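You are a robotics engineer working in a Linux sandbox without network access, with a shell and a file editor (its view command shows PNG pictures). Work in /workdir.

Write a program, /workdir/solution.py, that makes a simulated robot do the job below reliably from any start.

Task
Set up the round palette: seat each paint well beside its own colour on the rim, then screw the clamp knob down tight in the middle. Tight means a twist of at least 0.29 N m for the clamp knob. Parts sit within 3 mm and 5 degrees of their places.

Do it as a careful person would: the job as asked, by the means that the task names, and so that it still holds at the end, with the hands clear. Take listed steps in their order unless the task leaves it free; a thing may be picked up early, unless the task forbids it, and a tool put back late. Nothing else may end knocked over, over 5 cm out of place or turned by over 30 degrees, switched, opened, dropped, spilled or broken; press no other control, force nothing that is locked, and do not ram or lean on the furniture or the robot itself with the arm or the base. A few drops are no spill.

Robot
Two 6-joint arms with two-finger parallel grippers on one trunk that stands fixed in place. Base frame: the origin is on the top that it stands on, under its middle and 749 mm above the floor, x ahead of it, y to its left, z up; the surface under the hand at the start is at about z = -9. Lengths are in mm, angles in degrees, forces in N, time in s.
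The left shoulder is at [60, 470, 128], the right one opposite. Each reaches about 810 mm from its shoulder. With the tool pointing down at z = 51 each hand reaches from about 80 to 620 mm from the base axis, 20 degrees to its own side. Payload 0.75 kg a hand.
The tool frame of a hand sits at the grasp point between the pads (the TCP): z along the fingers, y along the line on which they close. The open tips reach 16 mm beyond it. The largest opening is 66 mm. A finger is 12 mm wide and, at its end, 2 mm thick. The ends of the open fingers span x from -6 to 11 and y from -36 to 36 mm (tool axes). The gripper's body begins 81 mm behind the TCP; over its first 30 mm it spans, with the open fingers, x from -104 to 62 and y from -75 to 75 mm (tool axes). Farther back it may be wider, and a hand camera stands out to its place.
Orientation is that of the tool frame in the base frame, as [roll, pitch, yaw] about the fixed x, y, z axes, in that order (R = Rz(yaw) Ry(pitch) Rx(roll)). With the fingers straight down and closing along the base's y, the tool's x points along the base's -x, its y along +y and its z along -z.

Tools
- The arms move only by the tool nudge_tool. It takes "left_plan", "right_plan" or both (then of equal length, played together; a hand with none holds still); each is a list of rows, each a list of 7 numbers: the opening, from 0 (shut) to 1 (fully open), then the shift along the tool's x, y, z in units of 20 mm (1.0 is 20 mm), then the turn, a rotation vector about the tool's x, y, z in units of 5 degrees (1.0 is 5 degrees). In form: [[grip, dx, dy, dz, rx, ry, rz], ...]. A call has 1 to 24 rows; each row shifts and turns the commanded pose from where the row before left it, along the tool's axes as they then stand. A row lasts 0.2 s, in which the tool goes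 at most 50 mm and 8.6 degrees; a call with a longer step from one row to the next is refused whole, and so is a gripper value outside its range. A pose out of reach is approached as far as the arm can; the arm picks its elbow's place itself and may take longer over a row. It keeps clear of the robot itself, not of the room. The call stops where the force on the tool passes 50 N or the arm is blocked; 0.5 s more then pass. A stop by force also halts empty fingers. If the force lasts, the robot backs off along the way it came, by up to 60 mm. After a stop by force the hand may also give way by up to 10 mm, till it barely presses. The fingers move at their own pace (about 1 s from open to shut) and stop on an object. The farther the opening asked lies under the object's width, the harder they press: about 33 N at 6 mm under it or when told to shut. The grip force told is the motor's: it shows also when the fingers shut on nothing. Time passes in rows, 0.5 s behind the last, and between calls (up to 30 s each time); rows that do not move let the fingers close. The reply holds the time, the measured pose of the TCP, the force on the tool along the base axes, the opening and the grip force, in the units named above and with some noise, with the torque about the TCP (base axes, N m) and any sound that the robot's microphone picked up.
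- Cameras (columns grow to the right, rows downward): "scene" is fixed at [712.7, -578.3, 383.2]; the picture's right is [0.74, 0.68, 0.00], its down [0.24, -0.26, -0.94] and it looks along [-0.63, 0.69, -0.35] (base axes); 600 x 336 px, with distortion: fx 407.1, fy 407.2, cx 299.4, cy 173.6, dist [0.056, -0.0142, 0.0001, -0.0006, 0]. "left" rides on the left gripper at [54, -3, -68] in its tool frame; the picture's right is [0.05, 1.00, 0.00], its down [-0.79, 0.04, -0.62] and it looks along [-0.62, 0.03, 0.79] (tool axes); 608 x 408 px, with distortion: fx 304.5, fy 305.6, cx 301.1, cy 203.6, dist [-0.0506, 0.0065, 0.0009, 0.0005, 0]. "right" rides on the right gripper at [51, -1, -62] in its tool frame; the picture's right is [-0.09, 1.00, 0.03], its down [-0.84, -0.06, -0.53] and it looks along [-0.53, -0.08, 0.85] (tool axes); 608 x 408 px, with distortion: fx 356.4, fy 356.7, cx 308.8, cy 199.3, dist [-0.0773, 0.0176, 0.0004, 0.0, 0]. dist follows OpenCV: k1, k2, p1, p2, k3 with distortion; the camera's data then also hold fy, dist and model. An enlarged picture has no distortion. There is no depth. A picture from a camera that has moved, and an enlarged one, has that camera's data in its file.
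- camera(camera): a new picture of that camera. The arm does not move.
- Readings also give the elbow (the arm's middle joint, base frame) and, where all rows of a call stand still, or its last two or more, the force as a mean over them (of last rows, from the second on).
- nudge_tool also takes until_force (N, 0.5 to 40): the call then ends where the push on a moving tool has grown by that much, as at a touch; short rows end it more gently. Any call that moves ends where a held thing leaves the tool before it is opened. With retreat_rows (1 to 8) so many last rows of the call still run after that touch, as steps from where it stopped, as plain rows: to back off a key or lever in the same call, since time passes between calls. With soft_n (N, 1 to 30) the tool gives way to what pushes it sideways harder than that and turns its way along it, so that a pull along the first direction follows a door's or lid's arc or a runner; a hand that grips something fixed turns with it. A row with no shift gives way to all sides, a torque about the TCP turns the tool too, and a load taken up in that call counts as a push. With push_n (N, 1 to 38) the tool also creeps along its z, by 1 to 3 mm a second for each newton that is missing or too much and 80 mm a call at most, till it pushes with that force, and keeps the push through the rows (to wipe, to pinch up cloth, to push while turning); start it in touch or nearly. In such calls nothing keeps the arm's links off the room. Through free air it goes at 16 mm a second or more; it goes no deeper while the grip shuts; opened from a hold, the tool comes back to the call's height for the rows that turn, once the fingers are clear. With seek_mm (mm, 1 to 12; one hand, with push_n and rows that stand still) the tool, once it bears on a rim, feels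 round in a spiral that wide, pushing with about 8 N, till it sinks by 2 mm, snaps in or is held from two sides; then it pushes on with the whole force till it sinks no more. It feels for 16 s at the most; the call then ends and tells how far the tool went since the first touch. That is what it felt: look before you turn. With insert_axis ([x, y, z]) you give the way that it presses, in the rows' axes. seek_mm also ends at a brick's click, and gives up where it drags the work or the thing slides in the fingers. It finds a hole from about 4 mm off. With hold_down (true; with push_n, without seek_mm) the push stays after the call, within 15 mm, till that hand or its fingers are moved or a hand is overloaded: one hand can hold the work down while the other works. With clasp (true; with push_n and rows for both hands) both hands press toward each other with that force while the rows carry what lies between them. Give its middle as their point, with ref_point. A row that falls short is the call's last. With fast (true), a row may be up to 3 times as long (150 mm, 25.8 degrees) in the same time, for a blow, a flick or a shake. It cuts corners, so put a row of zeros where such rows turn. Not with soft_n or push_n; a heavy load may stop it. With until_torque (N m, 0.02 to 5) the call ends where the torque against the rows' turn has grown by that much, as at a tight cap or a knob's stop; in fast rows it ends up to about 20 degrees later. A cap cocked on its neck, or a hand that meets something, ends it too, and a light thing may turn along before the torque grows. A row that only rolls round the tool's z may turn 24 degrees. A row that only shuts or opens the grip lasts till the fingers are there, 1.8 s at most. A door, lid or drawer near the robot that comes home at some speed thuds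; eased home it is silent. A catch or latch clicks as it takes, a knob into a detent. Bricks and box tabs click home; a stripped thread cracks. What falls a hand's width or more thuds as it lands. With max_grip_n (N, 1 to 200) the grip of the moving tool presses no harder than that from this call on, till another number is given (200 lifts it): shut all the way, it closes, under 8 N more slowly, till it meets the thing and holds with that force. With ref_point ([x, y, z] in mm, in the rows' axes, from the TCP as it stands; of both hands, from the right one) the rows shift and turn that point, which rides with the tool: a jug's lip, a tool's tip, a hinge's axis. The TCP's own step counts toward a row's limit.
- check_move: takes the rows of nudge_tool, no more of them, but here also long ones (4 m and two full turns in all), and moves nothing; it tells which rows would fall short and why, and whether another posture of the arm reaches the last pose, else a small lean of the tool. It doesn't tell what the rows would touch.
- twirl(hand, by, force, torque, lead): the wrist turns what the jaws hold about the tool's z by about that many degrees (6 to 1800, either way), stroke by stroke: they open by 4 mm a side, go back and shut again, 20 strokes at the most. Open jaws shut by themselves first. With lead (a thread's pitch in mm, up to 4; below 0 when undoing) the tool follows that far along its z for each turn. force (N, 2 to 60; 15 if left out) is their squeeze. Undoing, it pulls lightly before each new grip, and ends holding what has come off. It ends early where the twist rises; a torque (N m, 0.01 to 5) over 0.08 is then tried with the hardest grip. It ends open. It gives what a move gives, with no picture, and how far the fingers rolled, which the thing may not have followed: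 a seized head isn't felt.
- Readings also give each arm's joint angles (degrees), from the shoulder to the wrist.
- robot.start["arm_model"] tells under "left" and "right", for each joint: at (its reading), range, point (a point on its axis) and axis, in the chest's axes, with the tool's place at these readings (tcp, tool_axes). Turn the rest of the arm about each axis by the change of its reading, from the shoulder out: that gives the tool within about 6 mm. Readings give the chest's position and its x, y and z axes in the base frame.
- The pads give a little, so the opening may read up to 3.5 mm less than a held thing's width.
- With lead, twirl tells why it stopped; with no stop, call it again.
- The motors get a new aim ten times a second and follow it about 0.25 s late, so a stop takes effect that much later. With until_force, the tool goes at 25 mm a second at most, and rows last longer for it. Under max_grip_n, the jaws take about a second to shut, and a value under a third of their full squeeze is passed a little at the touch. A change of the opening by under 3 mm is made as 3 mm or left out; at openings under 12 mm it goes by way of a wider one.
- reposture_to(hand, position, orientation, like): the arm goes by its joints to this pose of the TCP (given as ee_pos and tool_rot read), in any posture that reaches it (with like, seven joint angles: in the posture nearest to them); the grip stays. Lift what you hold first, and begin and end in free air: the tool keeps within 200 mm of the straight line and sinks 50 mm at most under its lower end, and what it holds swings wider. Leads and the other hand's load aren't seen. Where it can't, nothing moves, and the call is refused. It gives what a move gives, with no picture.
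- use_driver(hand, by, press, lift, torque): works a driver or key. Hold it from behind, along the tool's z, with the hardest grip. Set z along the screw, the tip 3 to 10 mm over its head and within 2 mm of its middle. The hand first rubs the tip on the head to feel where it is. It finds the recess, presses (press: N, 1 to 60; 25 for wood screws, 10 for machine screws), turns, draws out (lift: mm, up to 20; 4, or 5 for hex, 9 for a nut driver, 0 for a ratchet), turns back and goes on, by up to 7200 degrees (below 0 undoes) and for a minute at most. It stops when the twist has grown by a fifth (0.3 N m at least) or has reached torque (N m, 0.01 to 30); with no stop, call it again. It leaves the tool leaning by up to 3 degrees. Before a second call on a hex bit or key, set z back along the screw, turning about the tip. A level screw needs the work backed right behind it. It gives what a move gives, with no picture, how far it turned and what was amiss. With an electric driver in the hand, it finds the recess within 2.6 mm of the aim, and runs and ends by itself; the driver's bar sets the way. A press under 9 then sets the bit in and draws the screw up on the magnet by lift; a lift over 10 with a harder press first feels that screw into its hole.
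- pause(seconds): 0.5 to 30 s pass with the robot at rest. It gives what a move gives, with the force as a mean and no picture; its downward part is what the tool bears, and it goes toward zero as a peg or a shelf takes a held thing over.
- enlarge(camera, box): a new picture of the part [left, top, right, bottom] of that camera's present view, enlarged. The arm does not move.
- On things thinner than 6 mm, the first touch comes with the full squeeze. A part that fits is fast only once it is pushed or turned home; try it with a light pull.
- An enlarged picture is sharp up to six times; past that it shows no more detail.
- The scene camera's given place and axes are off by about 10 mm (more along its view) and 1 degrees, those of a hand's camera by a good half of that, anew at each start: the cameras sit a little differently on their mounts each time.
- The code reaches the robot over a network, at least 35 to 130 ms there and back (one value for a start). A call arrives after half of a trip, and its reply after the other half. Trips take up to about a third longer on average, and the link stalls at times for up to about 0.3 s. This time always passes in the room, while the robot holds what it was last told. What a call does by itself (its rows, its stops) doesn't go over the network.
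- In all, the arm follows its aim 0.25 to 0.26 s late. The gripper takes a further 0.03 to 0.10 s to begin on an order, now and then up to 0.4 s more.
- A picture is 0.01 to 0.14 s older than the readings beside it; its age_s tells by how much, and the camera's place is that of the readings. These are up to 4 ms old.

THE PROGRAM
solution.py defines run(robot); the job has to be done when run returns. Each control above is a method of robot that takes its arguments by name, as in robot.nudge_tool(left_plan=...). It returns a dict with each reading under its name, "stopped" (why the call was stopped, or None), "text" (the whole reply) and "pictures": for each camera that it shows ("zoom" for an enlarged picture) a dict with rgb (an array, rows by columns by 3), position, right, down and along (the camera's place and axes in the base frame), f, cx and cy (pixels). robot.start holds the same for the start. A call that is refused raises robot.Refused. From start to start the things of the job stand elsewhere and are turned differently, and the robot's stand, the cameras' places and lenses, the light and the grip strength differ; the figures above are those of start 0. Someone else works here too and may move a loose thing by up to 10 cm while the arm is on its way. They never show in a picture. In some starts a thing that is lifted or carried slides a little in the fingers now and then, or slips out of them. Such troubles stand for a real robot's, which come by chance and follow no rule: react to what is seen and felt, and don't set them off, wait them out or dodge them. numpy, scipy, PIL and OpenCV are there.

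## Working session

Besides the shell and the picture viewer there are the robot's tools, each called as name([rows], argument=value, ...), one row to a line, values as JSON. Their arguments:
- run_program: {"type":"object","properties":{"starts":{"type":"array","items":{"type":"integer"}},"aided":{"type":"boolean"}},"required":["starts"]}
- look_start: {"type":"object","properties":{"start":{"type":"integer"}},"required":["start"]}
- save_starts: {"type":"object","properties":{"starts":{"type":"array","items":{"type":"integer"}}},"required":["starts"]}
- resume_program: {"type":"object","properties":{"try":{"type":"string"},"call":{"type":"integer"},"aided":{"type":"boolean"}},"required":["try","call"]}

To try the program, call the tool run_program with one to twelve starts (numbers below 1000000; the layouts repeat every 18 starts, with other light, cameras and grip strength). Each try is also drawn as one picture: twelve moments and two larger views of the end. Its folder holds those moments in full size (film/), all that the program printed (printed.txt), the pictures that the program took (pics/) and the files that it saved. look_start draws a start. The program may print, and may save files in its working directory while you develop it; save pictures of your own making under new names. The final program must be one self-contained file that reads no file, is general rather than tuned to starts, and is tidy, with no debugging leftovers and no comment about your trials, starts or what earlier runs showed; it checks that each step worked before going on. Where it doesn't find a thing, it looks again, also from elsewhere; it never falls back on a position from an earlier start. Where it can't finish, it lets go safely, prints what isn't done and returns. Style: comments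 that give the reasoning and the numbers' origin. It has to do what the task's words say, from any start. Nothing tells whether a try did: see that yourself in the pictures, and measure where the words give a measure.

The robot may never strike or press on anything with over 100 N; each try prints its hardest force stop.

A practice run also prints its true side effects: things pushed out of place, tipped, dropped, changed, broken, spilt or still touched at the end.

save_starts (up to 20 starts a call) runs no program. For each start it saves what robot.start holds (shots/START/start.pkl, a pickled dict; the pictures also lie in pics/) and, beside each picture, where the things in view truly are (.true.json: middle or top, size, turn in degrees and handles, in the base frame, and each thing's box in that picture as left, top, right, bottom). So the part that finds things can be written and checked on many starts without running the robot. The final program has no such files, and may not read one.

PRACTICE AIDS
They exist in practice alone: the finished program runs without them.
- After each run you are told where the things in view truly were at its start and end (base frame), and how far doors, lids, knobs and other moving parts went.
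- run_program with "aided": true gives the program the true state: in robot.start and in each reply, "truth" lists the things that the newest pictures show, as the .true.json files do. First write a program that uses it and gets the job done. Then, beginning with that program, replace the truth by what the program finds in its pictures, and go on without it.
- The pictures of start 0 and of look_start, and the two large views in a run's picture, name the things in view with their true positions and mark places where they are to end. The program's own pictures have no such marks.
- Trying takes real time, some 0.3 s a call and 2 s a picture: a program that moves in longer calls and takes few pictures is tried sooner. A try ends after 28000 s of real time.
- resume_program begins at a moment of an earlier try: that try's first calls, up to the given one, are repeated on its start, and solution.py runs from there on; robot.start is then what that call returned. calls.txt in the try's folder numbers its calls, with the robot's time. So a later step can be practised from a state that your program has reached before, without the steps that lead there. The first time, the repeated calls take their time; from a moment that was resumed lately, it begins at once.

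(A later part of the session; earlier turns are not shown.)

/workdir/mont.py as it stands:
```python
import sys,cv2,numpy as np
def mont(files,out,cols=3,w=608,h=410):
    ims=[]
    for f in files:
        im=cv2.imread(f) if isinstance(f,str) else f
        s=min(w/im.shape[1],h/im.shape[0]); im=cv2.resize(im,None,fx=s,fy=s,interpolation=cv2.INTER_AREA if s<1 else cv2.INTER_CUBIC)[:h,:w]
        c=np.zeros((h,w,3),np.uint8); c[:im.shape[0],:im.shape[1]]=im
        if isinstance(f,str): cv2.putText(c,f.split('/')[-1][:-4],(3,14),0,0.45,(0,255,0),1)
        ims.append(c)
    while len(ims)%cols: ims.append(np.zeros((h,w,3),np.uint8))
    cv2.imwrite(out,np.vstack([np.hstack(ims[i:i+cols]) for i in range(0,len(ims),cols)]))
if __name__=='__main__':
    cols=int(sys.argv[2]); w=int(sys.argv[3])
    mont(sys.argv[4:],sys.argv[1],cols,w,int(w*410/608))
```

```bash
cd /workdir; cat > kin.py <<'E'
import numpy as np
from scipy.spatial.transform import Rotation as Rot
J=[0,1,3,4,5,6]
def R_of(rpy): return Rot.from_euler('xyz',rpy,degrees=True).as_matrix()
def rot(v): return Rot.from_rotvec(v).as_matrix()
class Kin:
    def __init__(s,st,h):
        m=st['arm_model'][h]
        s.at=np.array(m['at'])[J];s.pt=np.array(m['point'])[J]+[0,0,128.1];a=np.array(m['axis'])[J];s.ax=a/np.linalg.norm(a,axis=1)[:,None]
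        s.tcp=np.array(m['tcp'])+[0,0,128.1];s.R=Rot.from_matrix(np.array(m['tool_axes']).T).as_matrix()
    def fk(s,q):
        R=np.eye(3);t=np.zeros(3);A=[];P=[]
        for i in range(6):
            A.append(R@s.ax[i]);P.append(R@s.pt[i]+t)
            Ri=rot(s.ax[i]*np.radians(q[i]-s.at[i]));t=R@(s.pt[i]-Ri@s.pt[i])+t;R=R@Ri
        p=R@s.tcp+t
        Jm=np.array([np.r_[np.cross(a,p-c),a] for a,c in zip(A,P)]).T
        return p,R@s.R,Jm
    def ik(s,p,R,q):
        q=np.array(q,float)
        for i in range(30):
            a,b,Jm=s.fk(q)
            q+=np.degrees(np.linalg.solve(Jm,np.r_[p-a,Rot.from_matrix(R@b.T).as_rotvec()]))
        return q
E
python3 -c "
from kin import *
import pickle
np.set_printoptions(suppress=True,linewidth=200)
st=pickle.load(open('shots/0/start.pkl','rb'));K=Kin(st,'right')
print(K.R.round(4),R_of(st['right_tool_rot']).round(4))
qp=None
for p,R,r in pickle.load(open('runs/004_start0/log.pkl','rb')):
    q=np.array(r['right_joint angles'])[J];a,b,Jm=K.fk(q)
    qc=K.ik(p,R,q);qm=K.ik(np.array(r['right_ee_pos']),R_of(r['right_tool_rot']),q)
    tau=Jm.T@np.r_[np.array(r['right_ft_force'])/1000,r['right_wrist_torque']]
    print((a-r['right_ee_pos']).round(1),(qc-(qp if qp is not None else qc)).round(2),(qm-qc).round(2),tau.round(2));qp=qc
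"

```

```text
[[-0.9998 -0.0105 -0.0147]
 [-0.0102  0.9997 -0.0206]
 [ 0.0149 -0.0205 -0.9997]] [[-0.9998 -0.0108 -0.0155]
 [-0.0105  0.9997 -0.0211]
 [ 0.0157 -0.0209 -0.9997]]
[0.2 0.2 0.2] [0. 0. 0. 0. 0. 0.] [ 0.02  0.16 -0.31  0.    0.15  0.02] [ 0.    0.83  0.84 -0.04  0.56  0.01]
[-0.4  0.1 -0.3] [  7.78 -14.21  44.44   0.2  -30.25   7.68] [-0.2   0.67  0.03 -0.15 -0.21 -0.38] [-0.27 -0.49 -3.14 -0.19 -2.34 -0.11]
[-0.3  0.4  0.2] [-0.31  0.28 -0.46 -0.01  0.19 -0.31] [ 0.12  0.4   0.6  -0.18 -0.42  0.05] [-0.42  1.25  0.56 -0.2  -0.23  0.  ]
[ 0.   0.1 -0. ] [-0.31  0.28 -0.47 -0.01  0.19 -0.31] [ 0.39  0.06  1.03 -0.17 -0.52  0.31] [0.2  1.64 1.93 0.13 0.71 0.07]
[ 0.  -0.5 -0.3] [-0.31  0.29 -0.48 -0.01  0.2  -0.31] [ 0.23 -0.15  0.93 -0.17 -0.43  0.36] [0.14 1.62 2.38 0.1  1.11 0.1 ]
[ 0.2 -0.1 -0.3] [-0.31  0.29 -0.49 -0.01  0.2  -0.31] [ 0.21 -0.52  0.97 -0.08 -0.5   0.32] [0.09 0.8  2.72 0.08 1.81 0.11]
[-0.2 -0.1 -0. ] [-0.31  0.3  -0.5  -0.01  0.21 -0.3 ] [ 0.29 -0.7   0.93 -0.12 -0.41  0.41] [0.21 1.   2.84 0.12 1.8  0.11]
[-0.2 -0.2  0.4] [ 0.31 -0.3   0.5   0.01 -0.21  0.3 ] [-0.02 -0.29  0.27 -0.13 -0.16  0.11] [0.3  0.05 0.59 0.12 0.47 0.05]
[-0.3  0.   0.3] [ 0.31 -0.29  0.49  0.01 -0.2   0.31] [-0.32 -0.06 -0.12 -0.18 -0.14 -0.19] [ 0.11 -0.67 -1.61 -0.02 -0.98 -0.1 ]
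[ 0.3  0.1 -0.4] [ 0.31 -0.29  0.48  0.01 -0.2   0.31] [-0.4   0.18 -0.2  -0.14 -0.17 -0.37] [-0.17 -0.93 -2.26 -0.18 -1.36 -0.12]
[ 0.1 -0.1 -0.4] [ 0.31 -0.28  0.47  0.01 -0.19  0.31] [-0.4   0.53 -0.29 -0.19 -0.1  -0.37] [-0.24 -0.28 -2.51 -0.16 -1.89 -0.1 ]
[-0.2 -0.  -0.1] [ 0.31 -0.28  0.46  0.01 -0.19  0.31] [-0.39  0.68 -0.12 -0.1  -0.15 -0.37] [-0.05 -0.69 -3.18 -0.14 -2.22 -0.13]
[ 0.  -0.   0.3] [ 0.15  0.58 -0.97  0.    0.39  0.15] [-0.28  0.16  0.64 -0.19 -0.22 -0.26] [-0.58  1.77  2.13 -0.34  0.83 -0.08]
[-0.3 -0.2 -0.1] [ 0.15  0.58 -0.99  0.    0.4   0.15] [-0.33 -0.45  0.58 -0.23 -0.13 -0.29] [-0.27  1.03  2.78 -0.2   1.75 -0.09]
[-0.3 -0.   0.4] [ 0.15  0.59 -1.    0.    0.41  0.15] [-0.33 -0.73  0.87 -0.15 -0.31 -0.3 ] [-0.24  1.12  3.18 -0.18  2.04 -0.09]
[-0.6 -0.2 -0.5] [ 0.14  0.6  -1.02  0.    0.42  0.15] [-0.26 -0.72  0.76 -0.24 -0.26 -0.22] [-0.04  0.8   2.92 -0.12  2.02 -0.12]
[-0.3  0.1 -0.1] [ 0.14  0.61 -1.04  0.    0.43  0.14] [-0.29 -0.72  0.76 -0.24 -0.26 -0.26] [ 0.07  0.77  2.9  -0.08  2.05 -0.13]
[-0.3  0.2 -0.1] [-0.14 -0.61  1.04 -0.   -0.43 -0.14] [-0.19 -0.12 -0.26 -0.15 -0.01 -0.16] [-0.27 -0.54 -0.62 -0.21 -0.2  -0.11]
[-0.1  0.2  0.1] [-0.14 -0.6   1.02 -0.   -0.42 -0.15] [ 0.01  0.48 -0.46 -0.23 -0.03  0.05] [-0.4  -0.62 -2.28 -0.18 -1.57 -0.02]
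[-0.2  0.1  0.4] [-0.15 -0.59  1.   -0.   -0.41 -0.15] [ 0.13  0.88 -0.37 -0.17  0.08  0.15] [ 0.12 -0.38 -3.22  0.05 -2.46 -0.  ]
[-0.1  0.1  0.2] [-0.15 -0.58  0.99 -0.   -0.4  -0.15] [ 0.27  0.78 -0.14 -0.12 -0.15  0.28] [ 0.2  -0.41 -3.03  0.08 -2.26  0.06]
[-0.1 -0.   0.5] [-0.15 -0.58  0.97 -0.   -0.39 -0.15] [ 0.36  0.83 -0.28 -0.21 -0.1   0.49] [ 0.19 -0.18 -2.94  0.1  -2.29  0.1 ]
[ 0.1 -0.3  0.3] [-0.   -0.12 -0.38 -0.    0.5   0.  ] [ 0.26  0.85  0.17 -0.12 -0.3   0.37] [ 0.13  0.9  -0.83  0.04 -1.21  0.09]
[-0.7  0.1 -0.3] [-0.   -0.11 -0.39 -0.    0.5   0.  ] [ 0.28  0.78  0.58 -0.16 -0.33  0.39] [ 0.55  1.83  0.39  0.3  -0.66  0.11]
[-0.5  0.3 -0.1] [-0.   -0.11 -0.4  -0.    0.51  0.  ] [ 0.29  0.92  0.56 -0.15 -0.23  0.39] [-0.09  2.06  1.05 -0.02 -0.21  0.11]
[-0.6 -0.1 -0.3] [-0.   -0.1  -0.41 -0.    0.51  0.  ] [ 0.28  0.73  0.73 -0.11 -0.29  0.37] [0.37 1.82 1.18 0.16 0.03 0.05]
[0.  0.1 0.2] [-0.   -0.1  -0.41 -0.    0.51  0.  ] [ 0.27  0.61  0.87 -0.2  -0.36  0.38] [ 0.22  1.69  0.76  0.09 -0.29  0.08]
[0.2 0.  0.1] [ 0.    0.1   0.41  0.   -0.51 -0.  ] [ 0.29  0.55  0.17 -0.21 -0.04  0.41] [ 0.74  0.5  -1.18  0.3  -1.19  0.06]
[-0.1  0.1  0.1] [ 0.    0.1   0.41  0.   -0.51 -0.  ] [ 0.24  0.42 -0.2  -0.17 -0.09  0.37] [ 0.11 -0.54 -2.52  0.08 -1.79  0.09]
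[ 0.1 -0.   0.2] [ 0.    0.11  0.4   0.   -0.51 -0.  ] [ 0.25  0.33 -0.2  -0.13 -0.08  0.37] [ 0.23 -0.36 -2.42  0.16 -1.78  0.08]
[0.4 0.4 0.3] [ 0.    0.11  0.39  0.   -0.5  -0.  ] [ 0.3   0.16  0.   -0.22 -0.16  0.43] [-0.05 -0.81 -2.43 -0.05 -1.57  0.04]
[0.  0.1 0.2] [ 0.    0.12  0.38  0.   -0.5  -0.  ] [ 0.26  0.03 -0.28 -0.18 -0.07  0.39] [ 0.59 -1.06 -2.03  0.25 -1.08  0.09]
[0.1 0.3 0.2] [ 0.    0.02  0.06  0.   -0.08 -0.  ] [ 0.26  0.03 -0.28 -0.18 -0.07  0.39] [ 0.37 -0.7  -1.73  0.12 -1.03  0.05]
[0.1 0.3 0.2] [ 0.    0.02  0.06  0.   -0.08 -0.  ] [ 0.26  0.01 -0.34 -0.18  0.01  0.39] [ 0.3  -0.5  -1.73  0.09 -1.13  0.03]
[0.1 0.1 0.2] [ 0.    0.02  0.06  0.   -0.08 -0.  ] [ 0.24 -0.03 -0.26 -0.13 -0.11  0.37] [ 0.33 -0.82 -1.82  0.11 -1.06  0.04]
[-0.  -0.1 -0.3] [-0. -0.  0.  0. -0.  1.] [ 0.26 -0.02 -0.29 -0.17 -0.01 -0.21] [ 0.15 -0.44 -0.5  -0.05 -0.24 -0.12]
[-0.1 -0.2 -0.3] [-0. -0.  0.  0. -0.  1.] [ 0.27  0.   -0.32 -0.19  0.09 -0.29] [-0.05 -0.61 -0.77 -0.12 -0.42 -0.1 ]
[-0. -0.  0.] [-0. -0.  0.  0. -0.  1.] [ 0.24 -0.01  0.06 -0.13 -0.38 -0.33] [-0.05 -0.87 -2.4  -0.04 -1.5  -0.08]
[0.1 0.3 0.1] [ 0.  0. -0. -0.  0. -1.] [ 0.27 -0.01  0.07 -0.21  0.02  0.31] [0.37 0.78 0.64 0.15 0.09 0.08]
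[0.4 0.2 0.1] [ 0.  0. -0. -0.  0. -1.] [ 0.26 -0.07  0.18 -0.19 -0.11  0.4 ] [0.34 0.4  0.34 0.27 0.12 0.12]
[0.3 0.2 0.1] [ 0.  0. -0. -0.  0. -1.] [ 0.26 -0.06  0.17 -0.21 -0.1   0.6 ] [-0.03 -0.17  0.49  0.12  0.46  0.1 ]
[-0.3  0.3  0.2] [ -8.12  10.48 -14.36  20.45  18.06  -7.58] [ 0.12 -0.69  0.71 -0.41 -0.46  0.18] [ 0.89  1.2   3.04 -0.22  2.13  0.11]
[-0.2  0.4 -0.1] [  8.12 -10.48  14.36 -20.45 -18.06   7.58] [-0.1   0.8  -0.37  0.08  0.06 -0.33] [-0.14 -0.84 -3.46 -0.12 -2.42 -0.13]
```

```bash
cd /workdir; df -h . | tail -1; mkdir -p src
cat > src/a_head.py <<'E'
"""Set up the round palette: seat the six paint wells, then screw the clamp knob tight."""
import itertools

import cv2
import numpy as np
from scipy import ndimage
from scipy.optimize import least_squares, linear_sum_assignment
from scipy.spatial.transform import Rotation

SIDES = ("left", "right")


class Trouble(Exception):
    """A step did not work; the message says what was seen or felt."""


# ------------------------------------------------------------------------------------------
# Poses: 4 x 4 matrices, lengths in mm, angles in degrees
# ------------------------------------------------------------------------------------------

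def pose(position=(0, 0, 0), turn=(0, 0, 0)):
    """The pose with this position and this rotation vector."""
    out = np.eye(4)
    out[:3, :3] = cv2.Rodrigues(np.radians(np.asarray(turn, float)))[0]
    out[:3, 3] = position
    return out


def shift(x=0.0, y=0.0, z=0.0):
    return pose((x, y, z))


def turn(x=0.0, y=0.0, z=0.0):
    return pose(turn=(x, y, z))


def inverse(frame):
    return np.linalg.inv(frame)


def turn_of(frame):
    return Rotation.from_matrix(frame[:3, :3]).as_rotvec(degrees=True)


def yaw_of(frame):
    return np.degrees(np.arctan2(frame[1, 0], frame[0, 0]))


def tilt_of(frame):
    return np.degrees(np.arccos(np.clip(frame[2, 2], -1, 1)))


def apply(frame, points):
    return np.asarray(points, float) @ frame[:3, :3].T + frame[:3, 3]


def wrap(angle):
    return (angle + 180) % 360 - 180


def length(vector):
    return np.linalg.norm(vector, axis=-1)


def polar(radius, angles, z=0.0):
    """Points at this radius and height, at these angles round the z axis."""
    a = np.radians(angles)
    return np.stack(np.broadcast_arrays(radius * np.cos(a), radius * np.sin(a), z), -1)
E
cat > src/b_arm.py <<'E'
# ------------------------------------------------------------------------------------------
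# The arms
# ------------------------------------------------------------------------------------------

JOINTS = [0, 1, 3, 4, 5, 6]     # the third of the seven readings is a dummy
FULL_GAP = 66.0
# Friction lets each joint trail its command by about this many degrees, either way
# (half the motion that the joint readings lose when a joint reverses).
DEAD_BAND = np.array([0.32, 0.75, 0.55, 0.2, 0.15, 0.35])


class Chain:
    """Kinematics of one arm: a waist, two links in a plane, and a roll-pitch-roll wrist."""

    def __init__(self, model, chest):
        self.points = np.array(model["point"])[JOINTS] + chest
        self.axes = np.array(model["axis"])[JOINTS]
        self.limits = np.array(model["range"])[JOINTS]
        self.tool = pose(np.array(model["tcp"]) + chest, turn_of(np.array(model["tool_axes"]).T))
        # Restate the model at zero readings, where the arm points straight up.
        links = self.links(-np.array(model["at"])[JOINTS])
        self.points = np.array([apply(f, p) for f, p in zip(links, self.points)])
        self.axes = np.round([f[:3, :3] @ a for f, a in zip(links, self.axes)])
        self.tool = links[-1] @ self.tool
        self.signs = self.axes.sum(1)
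        self.shoulder = self.points[1]
        self.upper = self.points[2] - self.points[1]
        self.fore = self.points[4] - self.points[2]
        self.wrist = apply(inverse(self.tool), self.points[4])

    def links(self, angles):
        frames, frame = [], np.eye(4)
        for point, axis, angle in zip(self.points, self.axes, angles):
            joint = pose(turn=axis * angle)
            joint[:3, 3] = point - joint[:3, :3] @ point
            frame = frame @ joint
            frames.append(frame)
        return frames

    def forward(self, angles):
        return self.links(angles)[-1] @ self.tool

    def spare(self, tool):
        """How many mm the arm could still stretch at this pose of the tool."""
        return length(self.upper) + length(self.fore) - length(apply(tool, self.wrist) - self.shoulder)

    def solve(self, tool):
        """The joint angles for this pose, elbow up; a pose too far off gives a straight arm."""
        to_wrist = apply(tool, self.wrist) - self.shoulder
        a, b, c = length(self.upper), length(self.fore), length(to_wrist)
        bend = np.arccos(np.clip((c * c - a * a - b * b) / (2 * a * b), -1, 1))
        slope = (np.arctan2(length(to_wrist[:2]), to_wrist[2])
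                 - np.arctan2(b * np.sin(bend), a + b * np.cos(bend)))
        upper_rest, fore_rest = (np.arctan2(v[0], v[2]) for v in (self.upper, self.fore))
        waist, shoulder, elbow = np.degrees(
            [np.arctan2(to_wrist[1], to_wrist[0]), slope - upper_rest, bend + upper_rest - fore_rest])
        rest = turn(y=-shoulder - elbow) @ turn(z=-waist) @ tool @ inverse(self.tool)
        wrist = Rotation.from_matrix(rest[:3, :3]).as_euler("ZYZ", degrees=True)
        return np.r_[waist, shoulder, elbow, wrist] * self.signs

    def reaches(self, tool, spare=5.0, margin=3.0):
        angles = self.solve(tool)
        return bool(self.spare(tool) > spare and angles[4] > 15
                    and np.all(angles > self.limits[:, 0] + margin)
                    and np.all(angles < self.limits[:, 1] - margin))
E
cat > build.py <<'E'
#!/usr/bin/env python3
import sys,glob
parts=sorted(glob.glob('/workdir/src/[a-z]_*.py'))
txt='\n\n'.join(open(p).read() for p in parts)
open('/workdir/lib.py','w').write(txt)
for a in sys.argv[1:]:
    if a!='final': txt+='\n\n'+open(f'/workdir/src/{a}.py').read()
if len(sys.argv)>1: open('/workdir/solution.py','w').write(txt)
E
chmod +x build.py; ./build.py; python3 -c "
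from lib import *
import pickle
np.set_printoptions(suppress=True,linewidth=200,precision=2)
for s in (0,5):
  st=pickle.load(open(f'shots/{s}/start.pkl','rb'))
  for h in SIDES:
    c=Chain(st['arm_model'][h],np.array(st['chest position']))
    print(c.points.tolist().__repr__()[:0],c.points[1:].ravel(),c.signs,c.tool[:3].ravel(),c.wrist)
    T=np.eye(4);T[:3,:3]=Rotation.from_euler('xyz',st[h+'_tool_rot'],degrees=True).as_matrix();T[:3,3]=st[h+'_ee_pos']
    q=c.solve(T);print(q,st[h+'_joint angles'],c.forward(q)[:3,3]-T[:3,3],c.spare(T))
# pole
def ray(p,u,v):
    d=p['along']+p['right']*(u-p['cx'])/p['f']+p['down']*(v-p['cy'])/p['f'];return p['position'],d/np.linalg.norm(d)
N=[];D=[]
for s,a,b in [(0,(241,150),(203,0)),(2,(392,210),(480,0)),(8,(316,150),(335,20)),(3,(200,152),(150,20)),(10,(197,200),(88,0)),(15,(248,188),(203,20))]:
    p=pickle.load(open(f'shots/{s}/start.pkl','rb'))['pictures']['scene']
    o,d1=ray(p,*a);_,d2=ray(p,*b);n=np.cross(d1,d2);n/=np.linalg.norm(n);N.append(n);D.append(n@o)
N=np.array(N);D=np.array(D)
for z in (90,150,250,400): print(z,np.linalg.lstsq(N[:,:2],D-N[:,2]*z)[:2])
"

```

```text
/dev/vda        252G  1.4G   80G   2% /
 [ 60.1  469.9  128.1  119.68 469.93 428.14 119.66 469.87 628.12 119.63 469.95 728.07 119.58 469.87 832.79] [-1.  1.  1. -1.  1. -1.] [  1.     0.    -0.   119.43  -0.     1.     0.   469.95   0.    -0.     1.   927.81] [   0.01   -0.   -199.74]
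[ 48.82  -5.    76.72   0.05 109.52  48.59] [48.8, -5.0, 0.0, 76.7, 0.0, 109.5, 48.7] [-0.04  0.02  0.  ] 96.23526427344689
 [  60.1  -470.1   128.1   119.61 -470.09  428.05  119.59 -470.12  628.1   119.62 -470.13  728.11  119.57 -470.12  832.84] [1. 1. 1. 1. 1. 1.] [   1.     -0.     -0.    119.51    0.      1.     -0.   -470.17    0.      0.      1.    927.87] [  -0.03    0.02 -199.76]
[ 56.7   43.68  26.98   0.12 110.86  56.09] [56.7, 43.8, 0.0, 26.7, 0.1, 110.9, 56.1] [-0.    0.02 -0.  ] 5.720542158995954
 [ 59.8  470.1  127.8  119.34 470.12 427.85 119.42 470.04 627.86 119.41 470.1  727.83 119.36 470.07 832.56] [-1.  1.  1. -1.  1. -1.] [  1.     0.    -0.   119.25  -0.     1.     0.   470.13   0.    -0.     1.   927.59] [   0.01   -0.02 -199.76]
[22.13 10.65 80.54 -0.09 90.19 21.88] [22.1, 10.6, 0.0, 80.7, 0.0, 90.1, 21.9] [-0.01 -0.02  0.  ] 107.53423025000251
 [  59.8  -469.9   127.8   119.37 -469.91  427.84  119.38 -469.84  627.84  119.38 -469.87  727.83  119.39 -469.88  832.56] [1. 1. 1. 1. 1. 1.] [   1.     -0.     -0.    119.34    0.      1.     -0.   -469.88    0.      0.      1.    927.58] [  -0.11   -0.01 -199.75]
[53.68 24.3  60.46  0.08 96.54 53.04] [53.7, 24.4, 0.0, 60.3, 0.1, 96.6, 53.1] [-0.01  0.02 -0.  ] 55.062830328472955
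90 (array([  6.38, -12.31]), array([488.68]))
150 (array([-11.88, -14.51]), array([612.6]))
250 (array([-42.32, -18.19]), array([947.12]))
400 (array([-87.96, -23.7 ]), array([1748.91]))
```

save_starts(starts=[18,19,20,21,22,23,24,25,26,27,28,29,30,31,32,33,34,35])

```text
shots/18: start.pkl, pics/000_scene.true.json, pics/000_right.true.json, pics/000_left.true.json
shots/19: start.pkl, pics/000_scene.true.json, pics/000_right.true.json, pics/000_left.true.json
shots/20: start.pkl, pics/000_scene.true.json, pics/000_right.true.json, pics/000_left.true.json
shots/21: start.pkl, pics/000_scene.true.json, pics/000_right.true.json, pics/000_left.true.json
shots/22: start.pkl, pics/000_scene.true.json, pics/000_right.true.json, pics/000_left.true.json
shots/23: start.pkl, pics/000_scene.true.json, pics/000_right.true.json, pics/000_left.true.json
shots/24: start.pkl, pics/000_scene.true.json, pics/000_right.true.json, pics/000_left.true.json
shots/25: start.pkl, pics/000_scene.true.json, pics/000_right.true.json, pics/000_left.true.json
shots/26: start.pkl, pics/000_scene.true.json, pics/000_right.true.json, pics/000_left.true.json
shots/27: start.pkl, pics/000_scene.true.json, pics/000_right.true.json, pics/000_left.true.json
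shots/28: start.pkl, pics/000_scene.true.json, pics/000_right.true.json, pics/000_left.true.json
shots/29: start.pkl, pics/000_scene.true.json, pics/000_right.true.json, pics/000_left.true.json
shots/30: start.pkl, pics/000_scene.true.json, pics/000_right.true.json, pics/000_left.true.json
shots/31: start.pkl, pics/000_scene.true.json, pics/000_right.true.json, pics/000_left.true.json
shots/32: start.pkl, pics/000_scene.true.json, pics/000_right.true.json, pics/000_left.true.json
shots/33: start.pkl, pics/000_scene.true.json, pics/000_right.true.json, pics/000_left.true.json
shots/34: start.pkl, pics/000_scene.true.json, pics/000_right.true.json, pics/000_left.true.json
shots/35: start.pkl, pics/000_scene.true.json, pics/000_right.true.json, pics/000_left.true.json
```

```bash
cd /workdir; python3 - <<'E'
import json,pickle,glob,numpy as np,cv2
ims=[]
for s in range(18,36):
    T={}
    for f in glob.glob(f'shots/{s}/pics/*.true.json'):
        for t in json.load(open(f))['things']: T[t['name']]=t
    print(s,T['round palette']['size'][0],'|'.join(f"{n[:3]} {int(t['centre'][0])},{int(t['centre'][1])} {int(t['yaw'])}"+(f" TILT{t['tilt']}" if t['tilt'] else '') for n,t in T.items() if 'tray' not in n),T['round palette']['foot_top_z'])
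    d=pickle.load(open(f'shots/{s}/start.pkl','rb'))
    ims.append(d['pictures']['scene']['rgb'][...,::-1].copy())
import mont
mont.mont(ims,'pics/m.png',5,360,202)
E
```

```text
18 187.0 rou 266,30 -66|sca 229,-157 -90|gam 318,-206 156|lem 501,-93 -92|pht 206,241 118|ult 260,355 80|per 353,254 9|cla 224,-239 128 [-9.0, 39.0]
19 197.0 rou 240,13 -31|sca 334,159 102|gam 327,300 -47|lem 269,-235 -109|pht 158,-174 19|ult 227,241 -14|per 162,-278 -50|cla 163,-362 11 [-3.0, 47.0]
20 177.0 rou 274,63 -84|sca 257,247 158|gam 204,-105 -102|lem 335,350 23|pht 457,136 38|ult 286,-231 -3|per 323,-121 -120|cla 87,-287 21 [-9.0, 36.0]
21 197.0 rou 198,23 -80|sca 154,-166 -76|gam 112,245 98|lem 424,-150 -130|pht 273,209 28|ult 169,312 43|per 272,-248 21|cla 198,-274 -117 [-3.0, 47.0]
22 178.0 rou 232,-62 -106|sca 191,-231 -156|gam 226,135 101|lem 317,-240 -7|pht 278,225 153|ult 256,-315 -5|per 304,132 -43|cla 181,-329 144 [-3.0, 42.0]
23 188.0 rou 257,-7 -98|sca 216,219 -160|gam 307,286 -72|lem 309,-288 120|pht 464,191 76|ult 243,-184 -111|per 364,-181 122|cla 226,-289 169 [-9.0, 39.0]
24 182.0 rou 241,9 -74|sca 353,-172 -100|gam 207,-183 147|lem 307,232 -142|pht 155,197 -58|ult 224,301 95|per 329,-263 124|cla 251,-361 -72 [-5.0, 41.0]
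25 200.0 rou 174,38 -74|sca 153,-180 136|gam 116,207 32|lem 407,-157 169|pht 426,80 123|ult 208,332 113|per 222,-222 152|cla 132,-246 -89 [-7.0, 44.0]
26 182.0 rou 226,-37 88|sca 287,-244 125|gam 185,-317 167|lem 19,172 -64|pht 256,146 -141|ult 130,-211 -109|per 174,249 173|cla 251,324 -125 [-9.0, 37.0]
27 187.0 rou 176,40 106|sca 90,200 40|gam 304,-137 -31|lem 148,322 -2|pht 16,-94 -82|ult 224,-240 140|per 196,221 -137|cla 219,340 32 [-7.0, 41.0]
28 188.0 rou 230,70 -5|sca 235,-130 -93|gam 235,270 76|lem 141,-131 70|pht 529,51 -54|ult 316,338 75|per 194,-245 164|cla 102,-206 -173 [-2.0, 46.0]
29 197.0 rou 213,54 -85|sca 253,307 167|gam 320,235 -95|lem 294,-181 -64|pht 173,-152 59|ult 218,227 -22|per 244,-249 59|cla 161,-244 -62 [-6.0, 44.0]
30 205.0 rou 215,-6 -70|sca 150,205 24|gam 241,-210 26|lem 467,-44 88|pht 426,165 175|ult 234,297 -165|per 332,-260 -65|cla 269,-292 -152 [-3.0, 49.0]
31 193.0 rou 287,23 -99|sca 264,218 -156|gam 279,309 96|lem 549,-120 -129|pht 364,-251 -46|ult 270,-209 21|per 367,213 44|cla 276,-396 -82 [-2.0, 47.0]
32 205.0 rou 251,27 -83|sca 294,-247 -99|gam 277,336 15|lem 197,232 1|pht 489,75 -103|ult 402,-166 -168|per 263,-166 -180|cla 244,-355 -173 [-9.0, 43.0]
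33 202.0 rou 178,-20 -91|sca 282,139 -30|gam 127,-169 140|lem 176,-313 -80|pht 381,147 -61|ult 249,-212 -22|per 180,216 -176|cla 72,-288 -167 [-1.0, 50.0]
34 183.0 rou 201,58 -97|sca 143,-107 -75|gam 171,-224 -138|lem 348,-207 -170|pht 381,186 -178|ult 290,304 2|per 268,214 156|cla 124,-322 19 [-4.0, 43.0]
35 181.0 rou 274,53 -107|sca 319,345 175|gam 275,245 22|lem 588,-69 -112|pht 437,127 130|ult 279,-149 -133|per 365,-227 124|cla 372,-334 -82 [-1.0, 45.0]
```

View /workdir/pics/m.png

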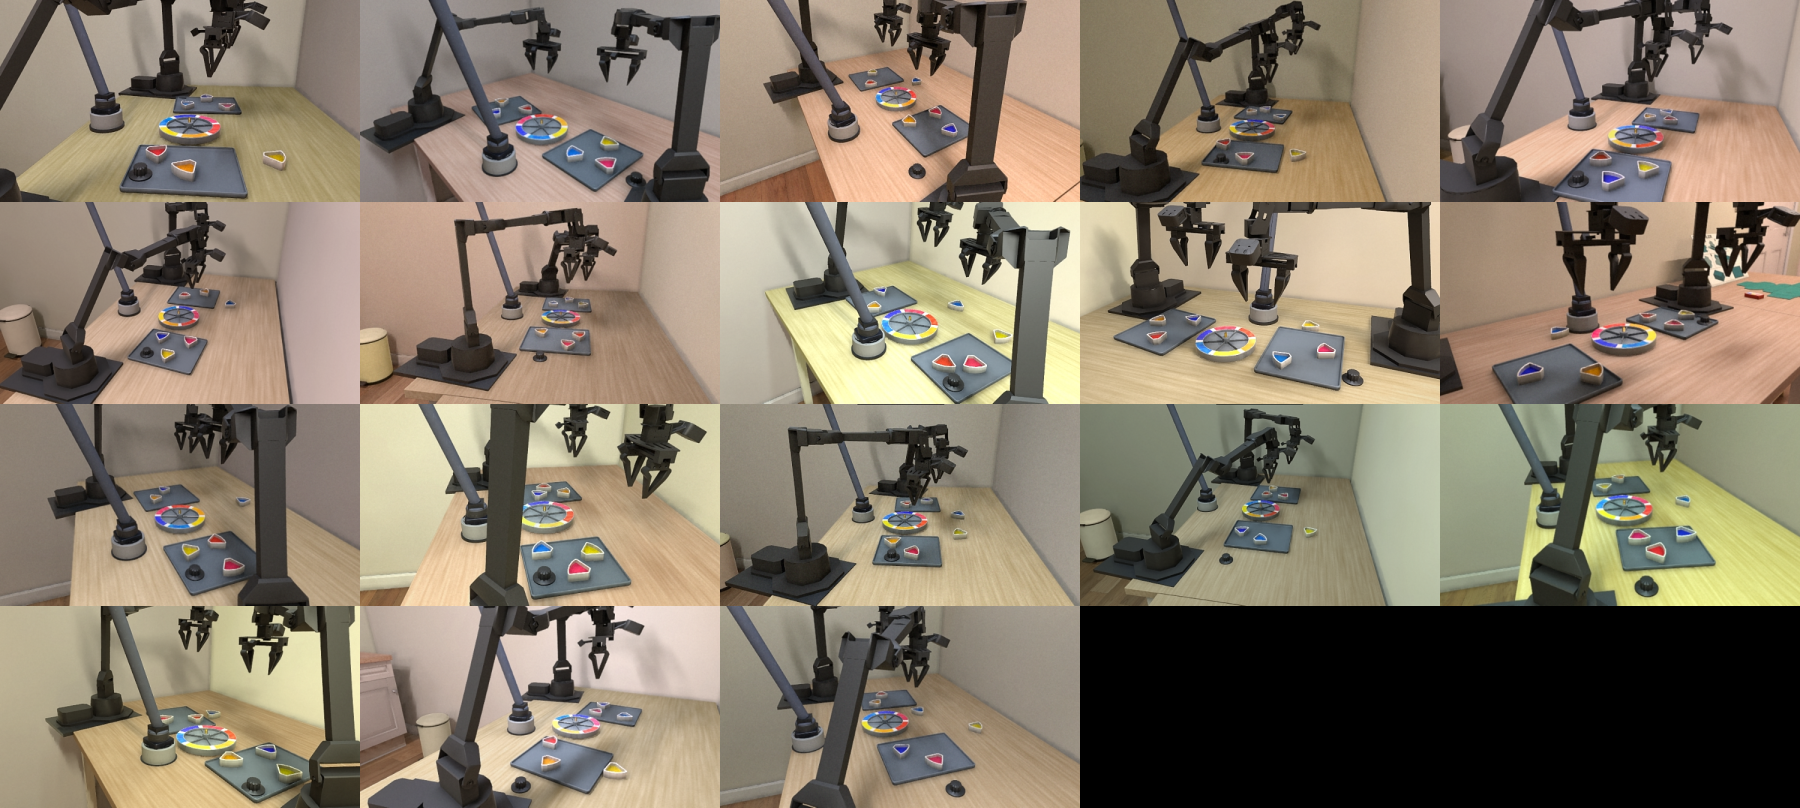

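```bash
cd /workdir; cat >> src/b_arm.py <<'E'


def pointing_down(position, heading, lean=0.0):
    """A tool pose with its camera on the side away from the heading, leaning about its y."""
    return pose(position) @ turn(z=heading) @ turn(y=180 + lean)


def blend(start, end, part):
    """The pose this part of the straight way from start to end."""
    out = start @ pose(turn=part * turn_of(inverse(start) @ end))
    out[:3, 3] += part * (end[:3, 3] - start[:3, 3])
    return out


class Arm:
    """One arm, moved by its own readings. Poses here are as read, not as they truly are."""

    def __init__(self, robot, side):
        self.robot, self.side = robot, side
        self.chain = Chain(robot.start["arm_model"][side], np.array(robot.start["chest position"]))
        self.slack = np.zeros(6)        # how far each joint's command leads its reading
        self.opening = FULL_GAP
        self.read(robot.start)

    def read(self, reply):
        rotation = Rotation.from_euler("xyz", reply[self.side + "_tool_rot"], degrees=True)
        self.tool = pose(reply[self.side + "_ee_pos"], rotation.as_rotvec(degrees=True))
        self.angles = self.chain.solve(self.tool)
        self.gap = reply[self.side + "_finger_gap"]
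        self.force = np.array(reply[self.side + "_ft_force"])
        self.reply = reply

    def rows(self, poses, start):
        """Rows of nudge_tool that lead from the start through these poses."""
        steps = [inverse(a) @ b for a, b in zip([start] + poses, poses)]
        return [[self.opening / FULL_GAP, *(s[:3, 3] / 20).tolist(), *(turn_of(s) / 5).tolist()]
                for s in steps]

    def follow(self, poses, **options):
        """Go through the poses, leading each joint by its dead band. Tells why it stopped."""
        for first in range(0, len(poses), 24):
            before, slack, last, aims = self.angles, self.slack, self.angles, []
            for target in poses[first:first + 24]:
                angles = self.chain.solve(target)
                moves = np.abs(angles - last) > 0.04        # less is noise of the readings
                slack = np.where(moves, np.sign(angles - last) * DEAD_BAND, slack)
                last = np.where(moves, angles, last)
                aims.append(self.chain.forward(last + slack))
            rows = self.rows(aims, self.chain.forward(before + self.slack))
            self.read(self.robot.nudge_tool(**{self.side + "_plan": rows}, **options))
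            # A joint that has just moved sits at the end of its dead band.
            moved = np.abs(self.angles - before) > 0.12
            self.slack = np.where(moved, slack, np.clip(last + slack - self.angles, -DEAD_BAND, DEAD_BAND))
            if self.reply["stopped"]:
                self.slack = np.zeros(6)
                return self.reply["stopped"]
        return None

    def straight(self, start, end, step=30.0):
        count = int(np.ceil(max(length(end[:3, 3] - start[:3, 3]) / step,
                                length(turn_of(inverse(start) @ end)) / 5.5, 1)))
        return [blend(start, end, (k + 1) / count) for k in range(count)]

    def swing(self, start, end, step=30.0):
        """Poses on an arc round the waist; the wrist rolls the way that its range allows."""
        def describe(tool):
            offset = tool[:3, 3] - self.chain.shoulder
            bearing = np.degrees(np.arctan2(offset[1], offset[0]))
            axis = turn(z=-bearing)[:3, :3] @ tool[:3, 2]
            lean = np.cross([0, 0, -1], axis)
            lean *= np.degrees(np.arccos(min(1.0, -axis[2]))) / (length(lean) + 1e-9)
            roll = yaw_of(pose(turn=-lean) @ turn(z=-bearing) @ tool @ turn(y=180))
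            joint = -self.chain.signs[5] * self.chain.solve(tool)[5]
            return np.r_[length(offset[:2]), bearing, offset[2], lean, joint + wrap(roll - joint)]

        def build(v):
            return (pose(self.chain.shoulder + polar(*v[:3])) @ turn(z=v[1]) @ pose(turn=v[3:6])
                    @ turn(z=v[6]) @ turn(y=180))

        a, b = describe(start), describe(end)
        fine = [build(a + (b - a) * part) for part in np.linspace(0, 1, 9)]
        steps = [inverse(p) @ q for p, q in zip(fine, fine[1:])]
        count = int(np.ceil(8 * max(max(length(s[:3, 3]) / step, length(turn_of(s)) / 6.5) for s in steps)))
        return [build(a + (b - a) * (k + 1) / count) for k in range(count)]

    def settle(self, target, within=0.7, tries=3):
        for _ in range(tries):
            error = inverse(self.tool) @ target
            if length(error[:3, 3]) < within and length(turn_of(error)) < within:
                break
            self.follow(self.straight(self.tool, target, 4.0))

    def grip(self, opening, **options):
        self.opening = opening
        self.read(self.robot.nudge_tool(**{self.side + "_plan": self.rows([self.tool], self.tool)}, **options))
E
cat > src/exp_data.py <<'E'
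import pickle
def run(robot):
    np.set_printoptions(suppress=True,linewidth=200,precision=2)
    T={t['name']:t for t in robot.start['truth']}
    arms={s:Arm(robot,s) for s in SIDES}
    D=[];M=[]
    of=Arm.follow
    def fol(self,poses,**o):
        b,s=self.angles,self.slack
        r=of(self,poses,**o)
        M.append((self.side,b,s,self.chain.solve(poses[-1]),self.angles,len(poses),(inverse(self.tool)@poses[-1])[:3,3]))
        if r: print('STOP',r)
        return r
    Arm.follow=fol
    def snap(a,tag):
        r=robot.camera(camera=a.side);p=dict(r['pictures'][a.side])
        for t in r['truth']: T[t['name']]=t
        p['png']=cv2.imencode('.png',p.pop('rgb'))[1]
        D.append(dict(tag=tag,side=a.side,pic=p,tool=a.tool,q=a.angles,slack=a.slack,gap=a.gap,truth=dict(T)))
    def go(a,t,fine=False):
        if not a.chain.reaches(t): return False
        P=a.swing(a.tool,t)
        c=robot.check_move(**{a.side+'_plan':a.rows(P[::-1][::4][::-1],a.tool)})['text']
        if 'every row' not in c: print(a.side,t[:3,3],c);return False
        a.follow(P)
        a.settle(t,0.7 if fine else 3)
        return True
    def park(a):
        y=1 if a.side=='left' else -1
        go(a,pointing_down([310,y*420,250],-y*12))
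    for a in arms.values(): park(a)
    for a in arms.values():
        y=1 if a.side=='left' else -1
        snap(a,'park')
        for r,b,z,l in [(230,25,330,20),(230,85,330,20),(400,75,300,15),(400,40,300,15)]:
            t=pointing_down(a.chain.shoulder*[1,1,0]+polar(r,-y*b,z),-y*b,l-10)
            if go(a,t): snap(a,'survey')
            else: print('no',r,b,z,a.chain.solve(t))
        go(a,pointing_down([480,y*330,150],-y*15));snap(a,'fingers')
        for g in (0,40,20):
            a.grip(g);snap(a,'fingers')
        a.grip(66)
        pal=np.array(T['round palette']['centre']);o=pal-a.chain.shoulder;b=np.degrees(np.arctan2(o[1],o[0]))
        for d,z,h,l in [(-30,220,0,0),(-30,120,0,0),(0,110,90,0),(0,120,160,15),(0,110,-90,0),(0,60,-30,0),(-66,45,-90,0)]:
            if go(a,pointing_down(pal+polar(d,b,z),b+h,l),True): snap(a,'palette')
        a.follow(a.straight(a.tool,shift(z=50)@a.tool))
        for n,t in list(T.items()):
            if ('paint' in n or 'clamp' in n) and t['centre'][1]*y>0:
                c=np.array(t['centre']);c[2]=t['foot_top_z'][1]
                if 'paint' in n: c=c+polar(t['size'][1]/2-1,t['yaw']+90)
                C=[pointing_down(c,t['yaw']+k) for k in (0,180)]
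                g=min(C,key=lambda t:abs(a.chain.solve(t)[5]))
                a.opening=20 if 'paint' in n else 50
                if go(a,shift(z=90)@g): snap(a,'high '+n)
                else: continue
                if go(a,shift(z=42)@g,True): snap(a,'low '+n)
                a.follow(a.straight(a.tool,shift(z=90)@g))
        a.opening=66
        park(a)
    pickle.dump(dict(D=D,M=M,start={k:v for k,v in robot.start.items() if k!='pictures'}),open('data.pkl','wb'))
E
./build.py exp_data
```

```text
(no output)
```

run_program(starts=[0], aided=true)

```text
start 0: the program ran to its end; ended at 205 s after 224 calls; force stops 0; side effects: none; picture: runs/006_start0/film.png
truly, at the start (base frame, mm): round palette middle [266.0, 30.0, 15.0], turned -66.0 degrees; scarlet paint well middle [229.0, -157.0, 8.0], turned -90.0 degrees; gamboge paint well middle [318.0, -206.0, 8.0], turned 156.0 degrees; lemon yellow paint well middle [501.0, -93.0, 2.0], turned -92.0 degrees; phthalo blue paint well middle [206.0, 241.0, 8.0], turned 118.0 degrees; ultramarine paint well middle [260.0, 355.0, 8.0], turned 80.0 degrees; permanent rose paint well middle [353.0, 254.0, 8.0], turned 9.0 degrees; clamp knob middle [224.0, -239.0, 9.0], turned 128.0 degrees; knob tray middle [307.0, -181.0, -2.0], turned -78.0 degrees; well tray middle [266.0, 299.0, -2.0], turned -77.0 degrees
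truly, at the end (base frame, mm): round palette middle [266.0, 30.0, 15.0], turned -66.0 degrees; scarlet paint well middle [229.0, -157.0, 8.0], turned -90.0 degrees; gamboge paint well middle [318.0, -206.0, 8.0], turned 156.0 degrees; lemon yellow paint well middle [501.0, -93.0, 2.0], turned -92.0 degrees; phthalo blue paint well middle [206.0, 241.0, 8.0], turned 118.0 degrees; ultramarine paint well middle [260.0, 355.0, 8.0], turned 80.0 degrees; permanent rose paint well middle [297.0, 304.0, 8.0], turned 9.0 degrees; clamp knob middle [224.0, -239.0, 9.0], turned 128.0 degrees; well tray middle [266.0, 299.0, -2.0], turned -77.0 degrees; knob tray middle [307.0, -181.0, -2.0], turned -78.0 degrees
```

```bash
cd /workdir; cat runs/006_start0/printed.txt; cat > dat.py <<'E'
import pickle,cv2,numpy as np,glob
np.set_printoptions(suppress=True,linewidth=200,precision=2)
def load(run):
    d=pickle.load(open(run+'/data.pkl','rb'))
    for x in d['D']: x['pic']['rgb']=cv2.imdecode(x['pic'].pop('png'),1)
    return d
def lab(x,i=''):
    im=x['pic']['rgb'][...,::-1].copy();cv2.putText(im,f"{i} {x['side'][0]} {x['tag'][:14]}",(3,24),0,0.9,(0,255,0),2);return im
E
python3 - <<'E'
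from dat import *
import mont
d=load('runs/006_start0')
mont.mont([lab(x,i) for i,x in enumerate(d['D'])],'pics/m.png',7,270,182)
for m in d['M'][20:50]: print(m[0][0],m[5],'dq',m[3]-m[1],'miss',m[4]-m[3],m[6])
E
```

```text
l 2 dq [ 0.44 -0.07 -0.47 -0.21  0.36  0.48] miss [ 0.32  0.29 -0.72  0.21  0.52  0.29] [1.19 3.31 1.49]
l 1 dq [-0.32 -0.29  0.72 -0.21 -0.52 -0.29] miss [-0.09 -0.3   0.49 -0.01 -0.39  0.01] [-0.84 -0.81 -0.2 ]
l 13 dq [ 46.57   3.   -20.91   0.31  17.99  -3.49] miss [ 0.9   0.33  0.11 -0.7  -0.04  0.41] [ 0.47  4.74 -3.14]
l 2 dq [-0.9  -0.33 -0.11  0.7   0.04 -0.41] miss [-0.39 -0.17 -0.37 -0.3   0.14 -0.32] [ 0.17 -4.17  3.28]
l 2 dq [ 0.39  0.17  0.37  0.3  -0.14  0.32] miss [ 0.01  0.05  0.79  0.2  -0.54  0.16] [-0.15  0.76 -4.5 ]
l 2 dq [-0.01 -0.05 -0.79 -0.2   0.54 -0.16] miss [ 0.1   0.04 -0.5  -0.41  0.37  0.15] [ 0.15 -0.63  2.3 ]
l 4 dq [ -0.1    0.26  19.23   0.41 -19.4   -0.15] miss [ 0.12  0.06  0.11  0.2  -0.06 -0.  ] [-0.24  1.63 -1.01]
l 1 dq [-0.12 -0.06 -0.11 -0.2   0.06  0.  ] miss [-0.07 -0.14 -0.09 -0.1   0.03 -0.13] [ 0.28 -0.89  1.6 ]
l 1 dq [ 0.07  0.14  0.09  0.1  -0.03  0.13] miss [-0.12  0.06  0.19  0.41  0.14 -0.17] [-1.34  0.44 -1.51]
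l 1 dq [ 0.12 -0.06 -0.19 -0.41 -0.14  0.17] miss [ 0.23 -0.01 -0.23 -0.2  -0.05  0.28] [1.22 1.1  1.3 ]
l 14 dq [-0.23  6.5  -8.16  0.26  1.9  89.71] miss [-0.09  0.24 -0.19 -0.1   0.46 -0.16] [ 1.14 -0.78 -1.01]
l 1 dq [ 0.09 -0.24  0.19  0.1  -0.46  0.16] miss [ 0.15  0.03  0.17  0.   -0.3  -0.04] [-1.24  0.3  -1.1 ]
l 1 dq [-0.15 -0.03 -0.17 -0.    0.3   0.04] miss [-0.11  0.03 -0.39  0.1   0.36  0.19] [0.59 0.39 1.8 ]
l 1 dq [ 0.11 -0.03  0.39 -0.1  -0.36 -0.19] miss [-0.01 -0.03  0.33  0.1  -0.31 -0.11] [-0.28 -0.35 -1.5 ]
l 12 dq [ -2.31  -9.7   14.31   6.21 -18.44  65.58] miss [-0.05 -0.09 -0.04  0.1   0.18 -0.07] [ 0.16 -0.07  0.97]
l 1 dq [ 0.05  0.09  0.04 -0.1  -0.18  0.07] miss [ 0.05 -0.    0.46 -0.25 -0.67  0.14] [ 0.63  0.5  -2.11]
l 1 dq [-0.05  0.   -0.46  0.25  0.67 -0.14] miss [-0.12  0.17 -0.2   0.41  0.31 -0.77] [ 0.03 -0.3  -0.41]
l 39 dq [   2.44    9.56  -14.45   -6.84   18.44 -244.69] miss [-0.03  0.08  0.09  0.   -0.36 -0.11] [-0.25 -0.88 -1.1 ]
l 1 dq [ 0.03 -0.08 -0.09 -0.    0.36  0.11] miss [ 0.07  0.07 -0.09 -0.2   0.22 -0.18] [-0.08  0.4  -0.1 ]
l 10 dq [-0.07  2.21  6.09  0.23 -8.46 60.18] miss [-0.04  0.02  0.06  0.32 -0.02  0.19] [ 0.16  0.79 -0.5 ]
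l 1 dq [ 0.04 -0.02 -0.06 -0.32  0.02 -0.19] miss [-0.05  0.03  0.03 -0.22 -0.3   0.03] [ 0.18 -1.42 -0.41]
l 1 dq [ 0.05 -0.03 -0.03  0.22  0.3  -0.03] miss [ 0.27 -0.   -0.01  0.04  0.15  0.08] [0.81 2.34 0.1 ]
l 1 dq [-0.27  0.    0.01 -0.04 -0.15 -0.08] miss [-0.13  0.02 -0.15  0.26 -0.3  -0.19] [ 1.41 -1.12  0.59]
l 10 dq [  0.13 -10.78  20.78  -0.3   -9.61 -59.79] miss [ 0.06 -0.42  0.22 -0.33  0.31  0.22] [-0.63  1.84  2.09]
l 1 dq [-0.06  0.42 -0.22  0.33 -0.31 -0.22] miss [-0.08  0.13 -0.09  0.11 -0.13 -0.21] [-0.24 -0.86 -0.5 ]
l 1 dq [ 0.08 -0.13  0.09 -0.11  0.13  0.21] miss [-0.14  0.06  0.06  0.11 -0.02 -0.28] [-0.7   0.36 -0.7 ]
l 1 dq [ 0.14 -0.06 -0.06 -0.11  0.02  0.28] miss [ 0.08 -0.08 -0.26 -0.11  0.44  0.55] [ 0.27 -0.06  1.8 ]
l 2 dq [ 0.   -3.52 -4.97  0.01  8.5  -0.03] miss [-0.   -0.04  0.34 -0.   -0.4  -0.  ] [-0.04  0.31 -1.4 ]
l 15 dq [ -2.54 -26.39  33.05   0.16  -6.6   89.91] miss [-0.21 -0.7   0.48  0.44 -0.59 -0.5 ] [-0.45  0.38  1.  ]
l 2 dq [ 0.21  5.76  4.82 -0.44 -9.78  0.5 ] miss [ 0.17  0.44 -0.15 -0.48  0.42  0.24] [-0.96 -0.56 -1.42]
```

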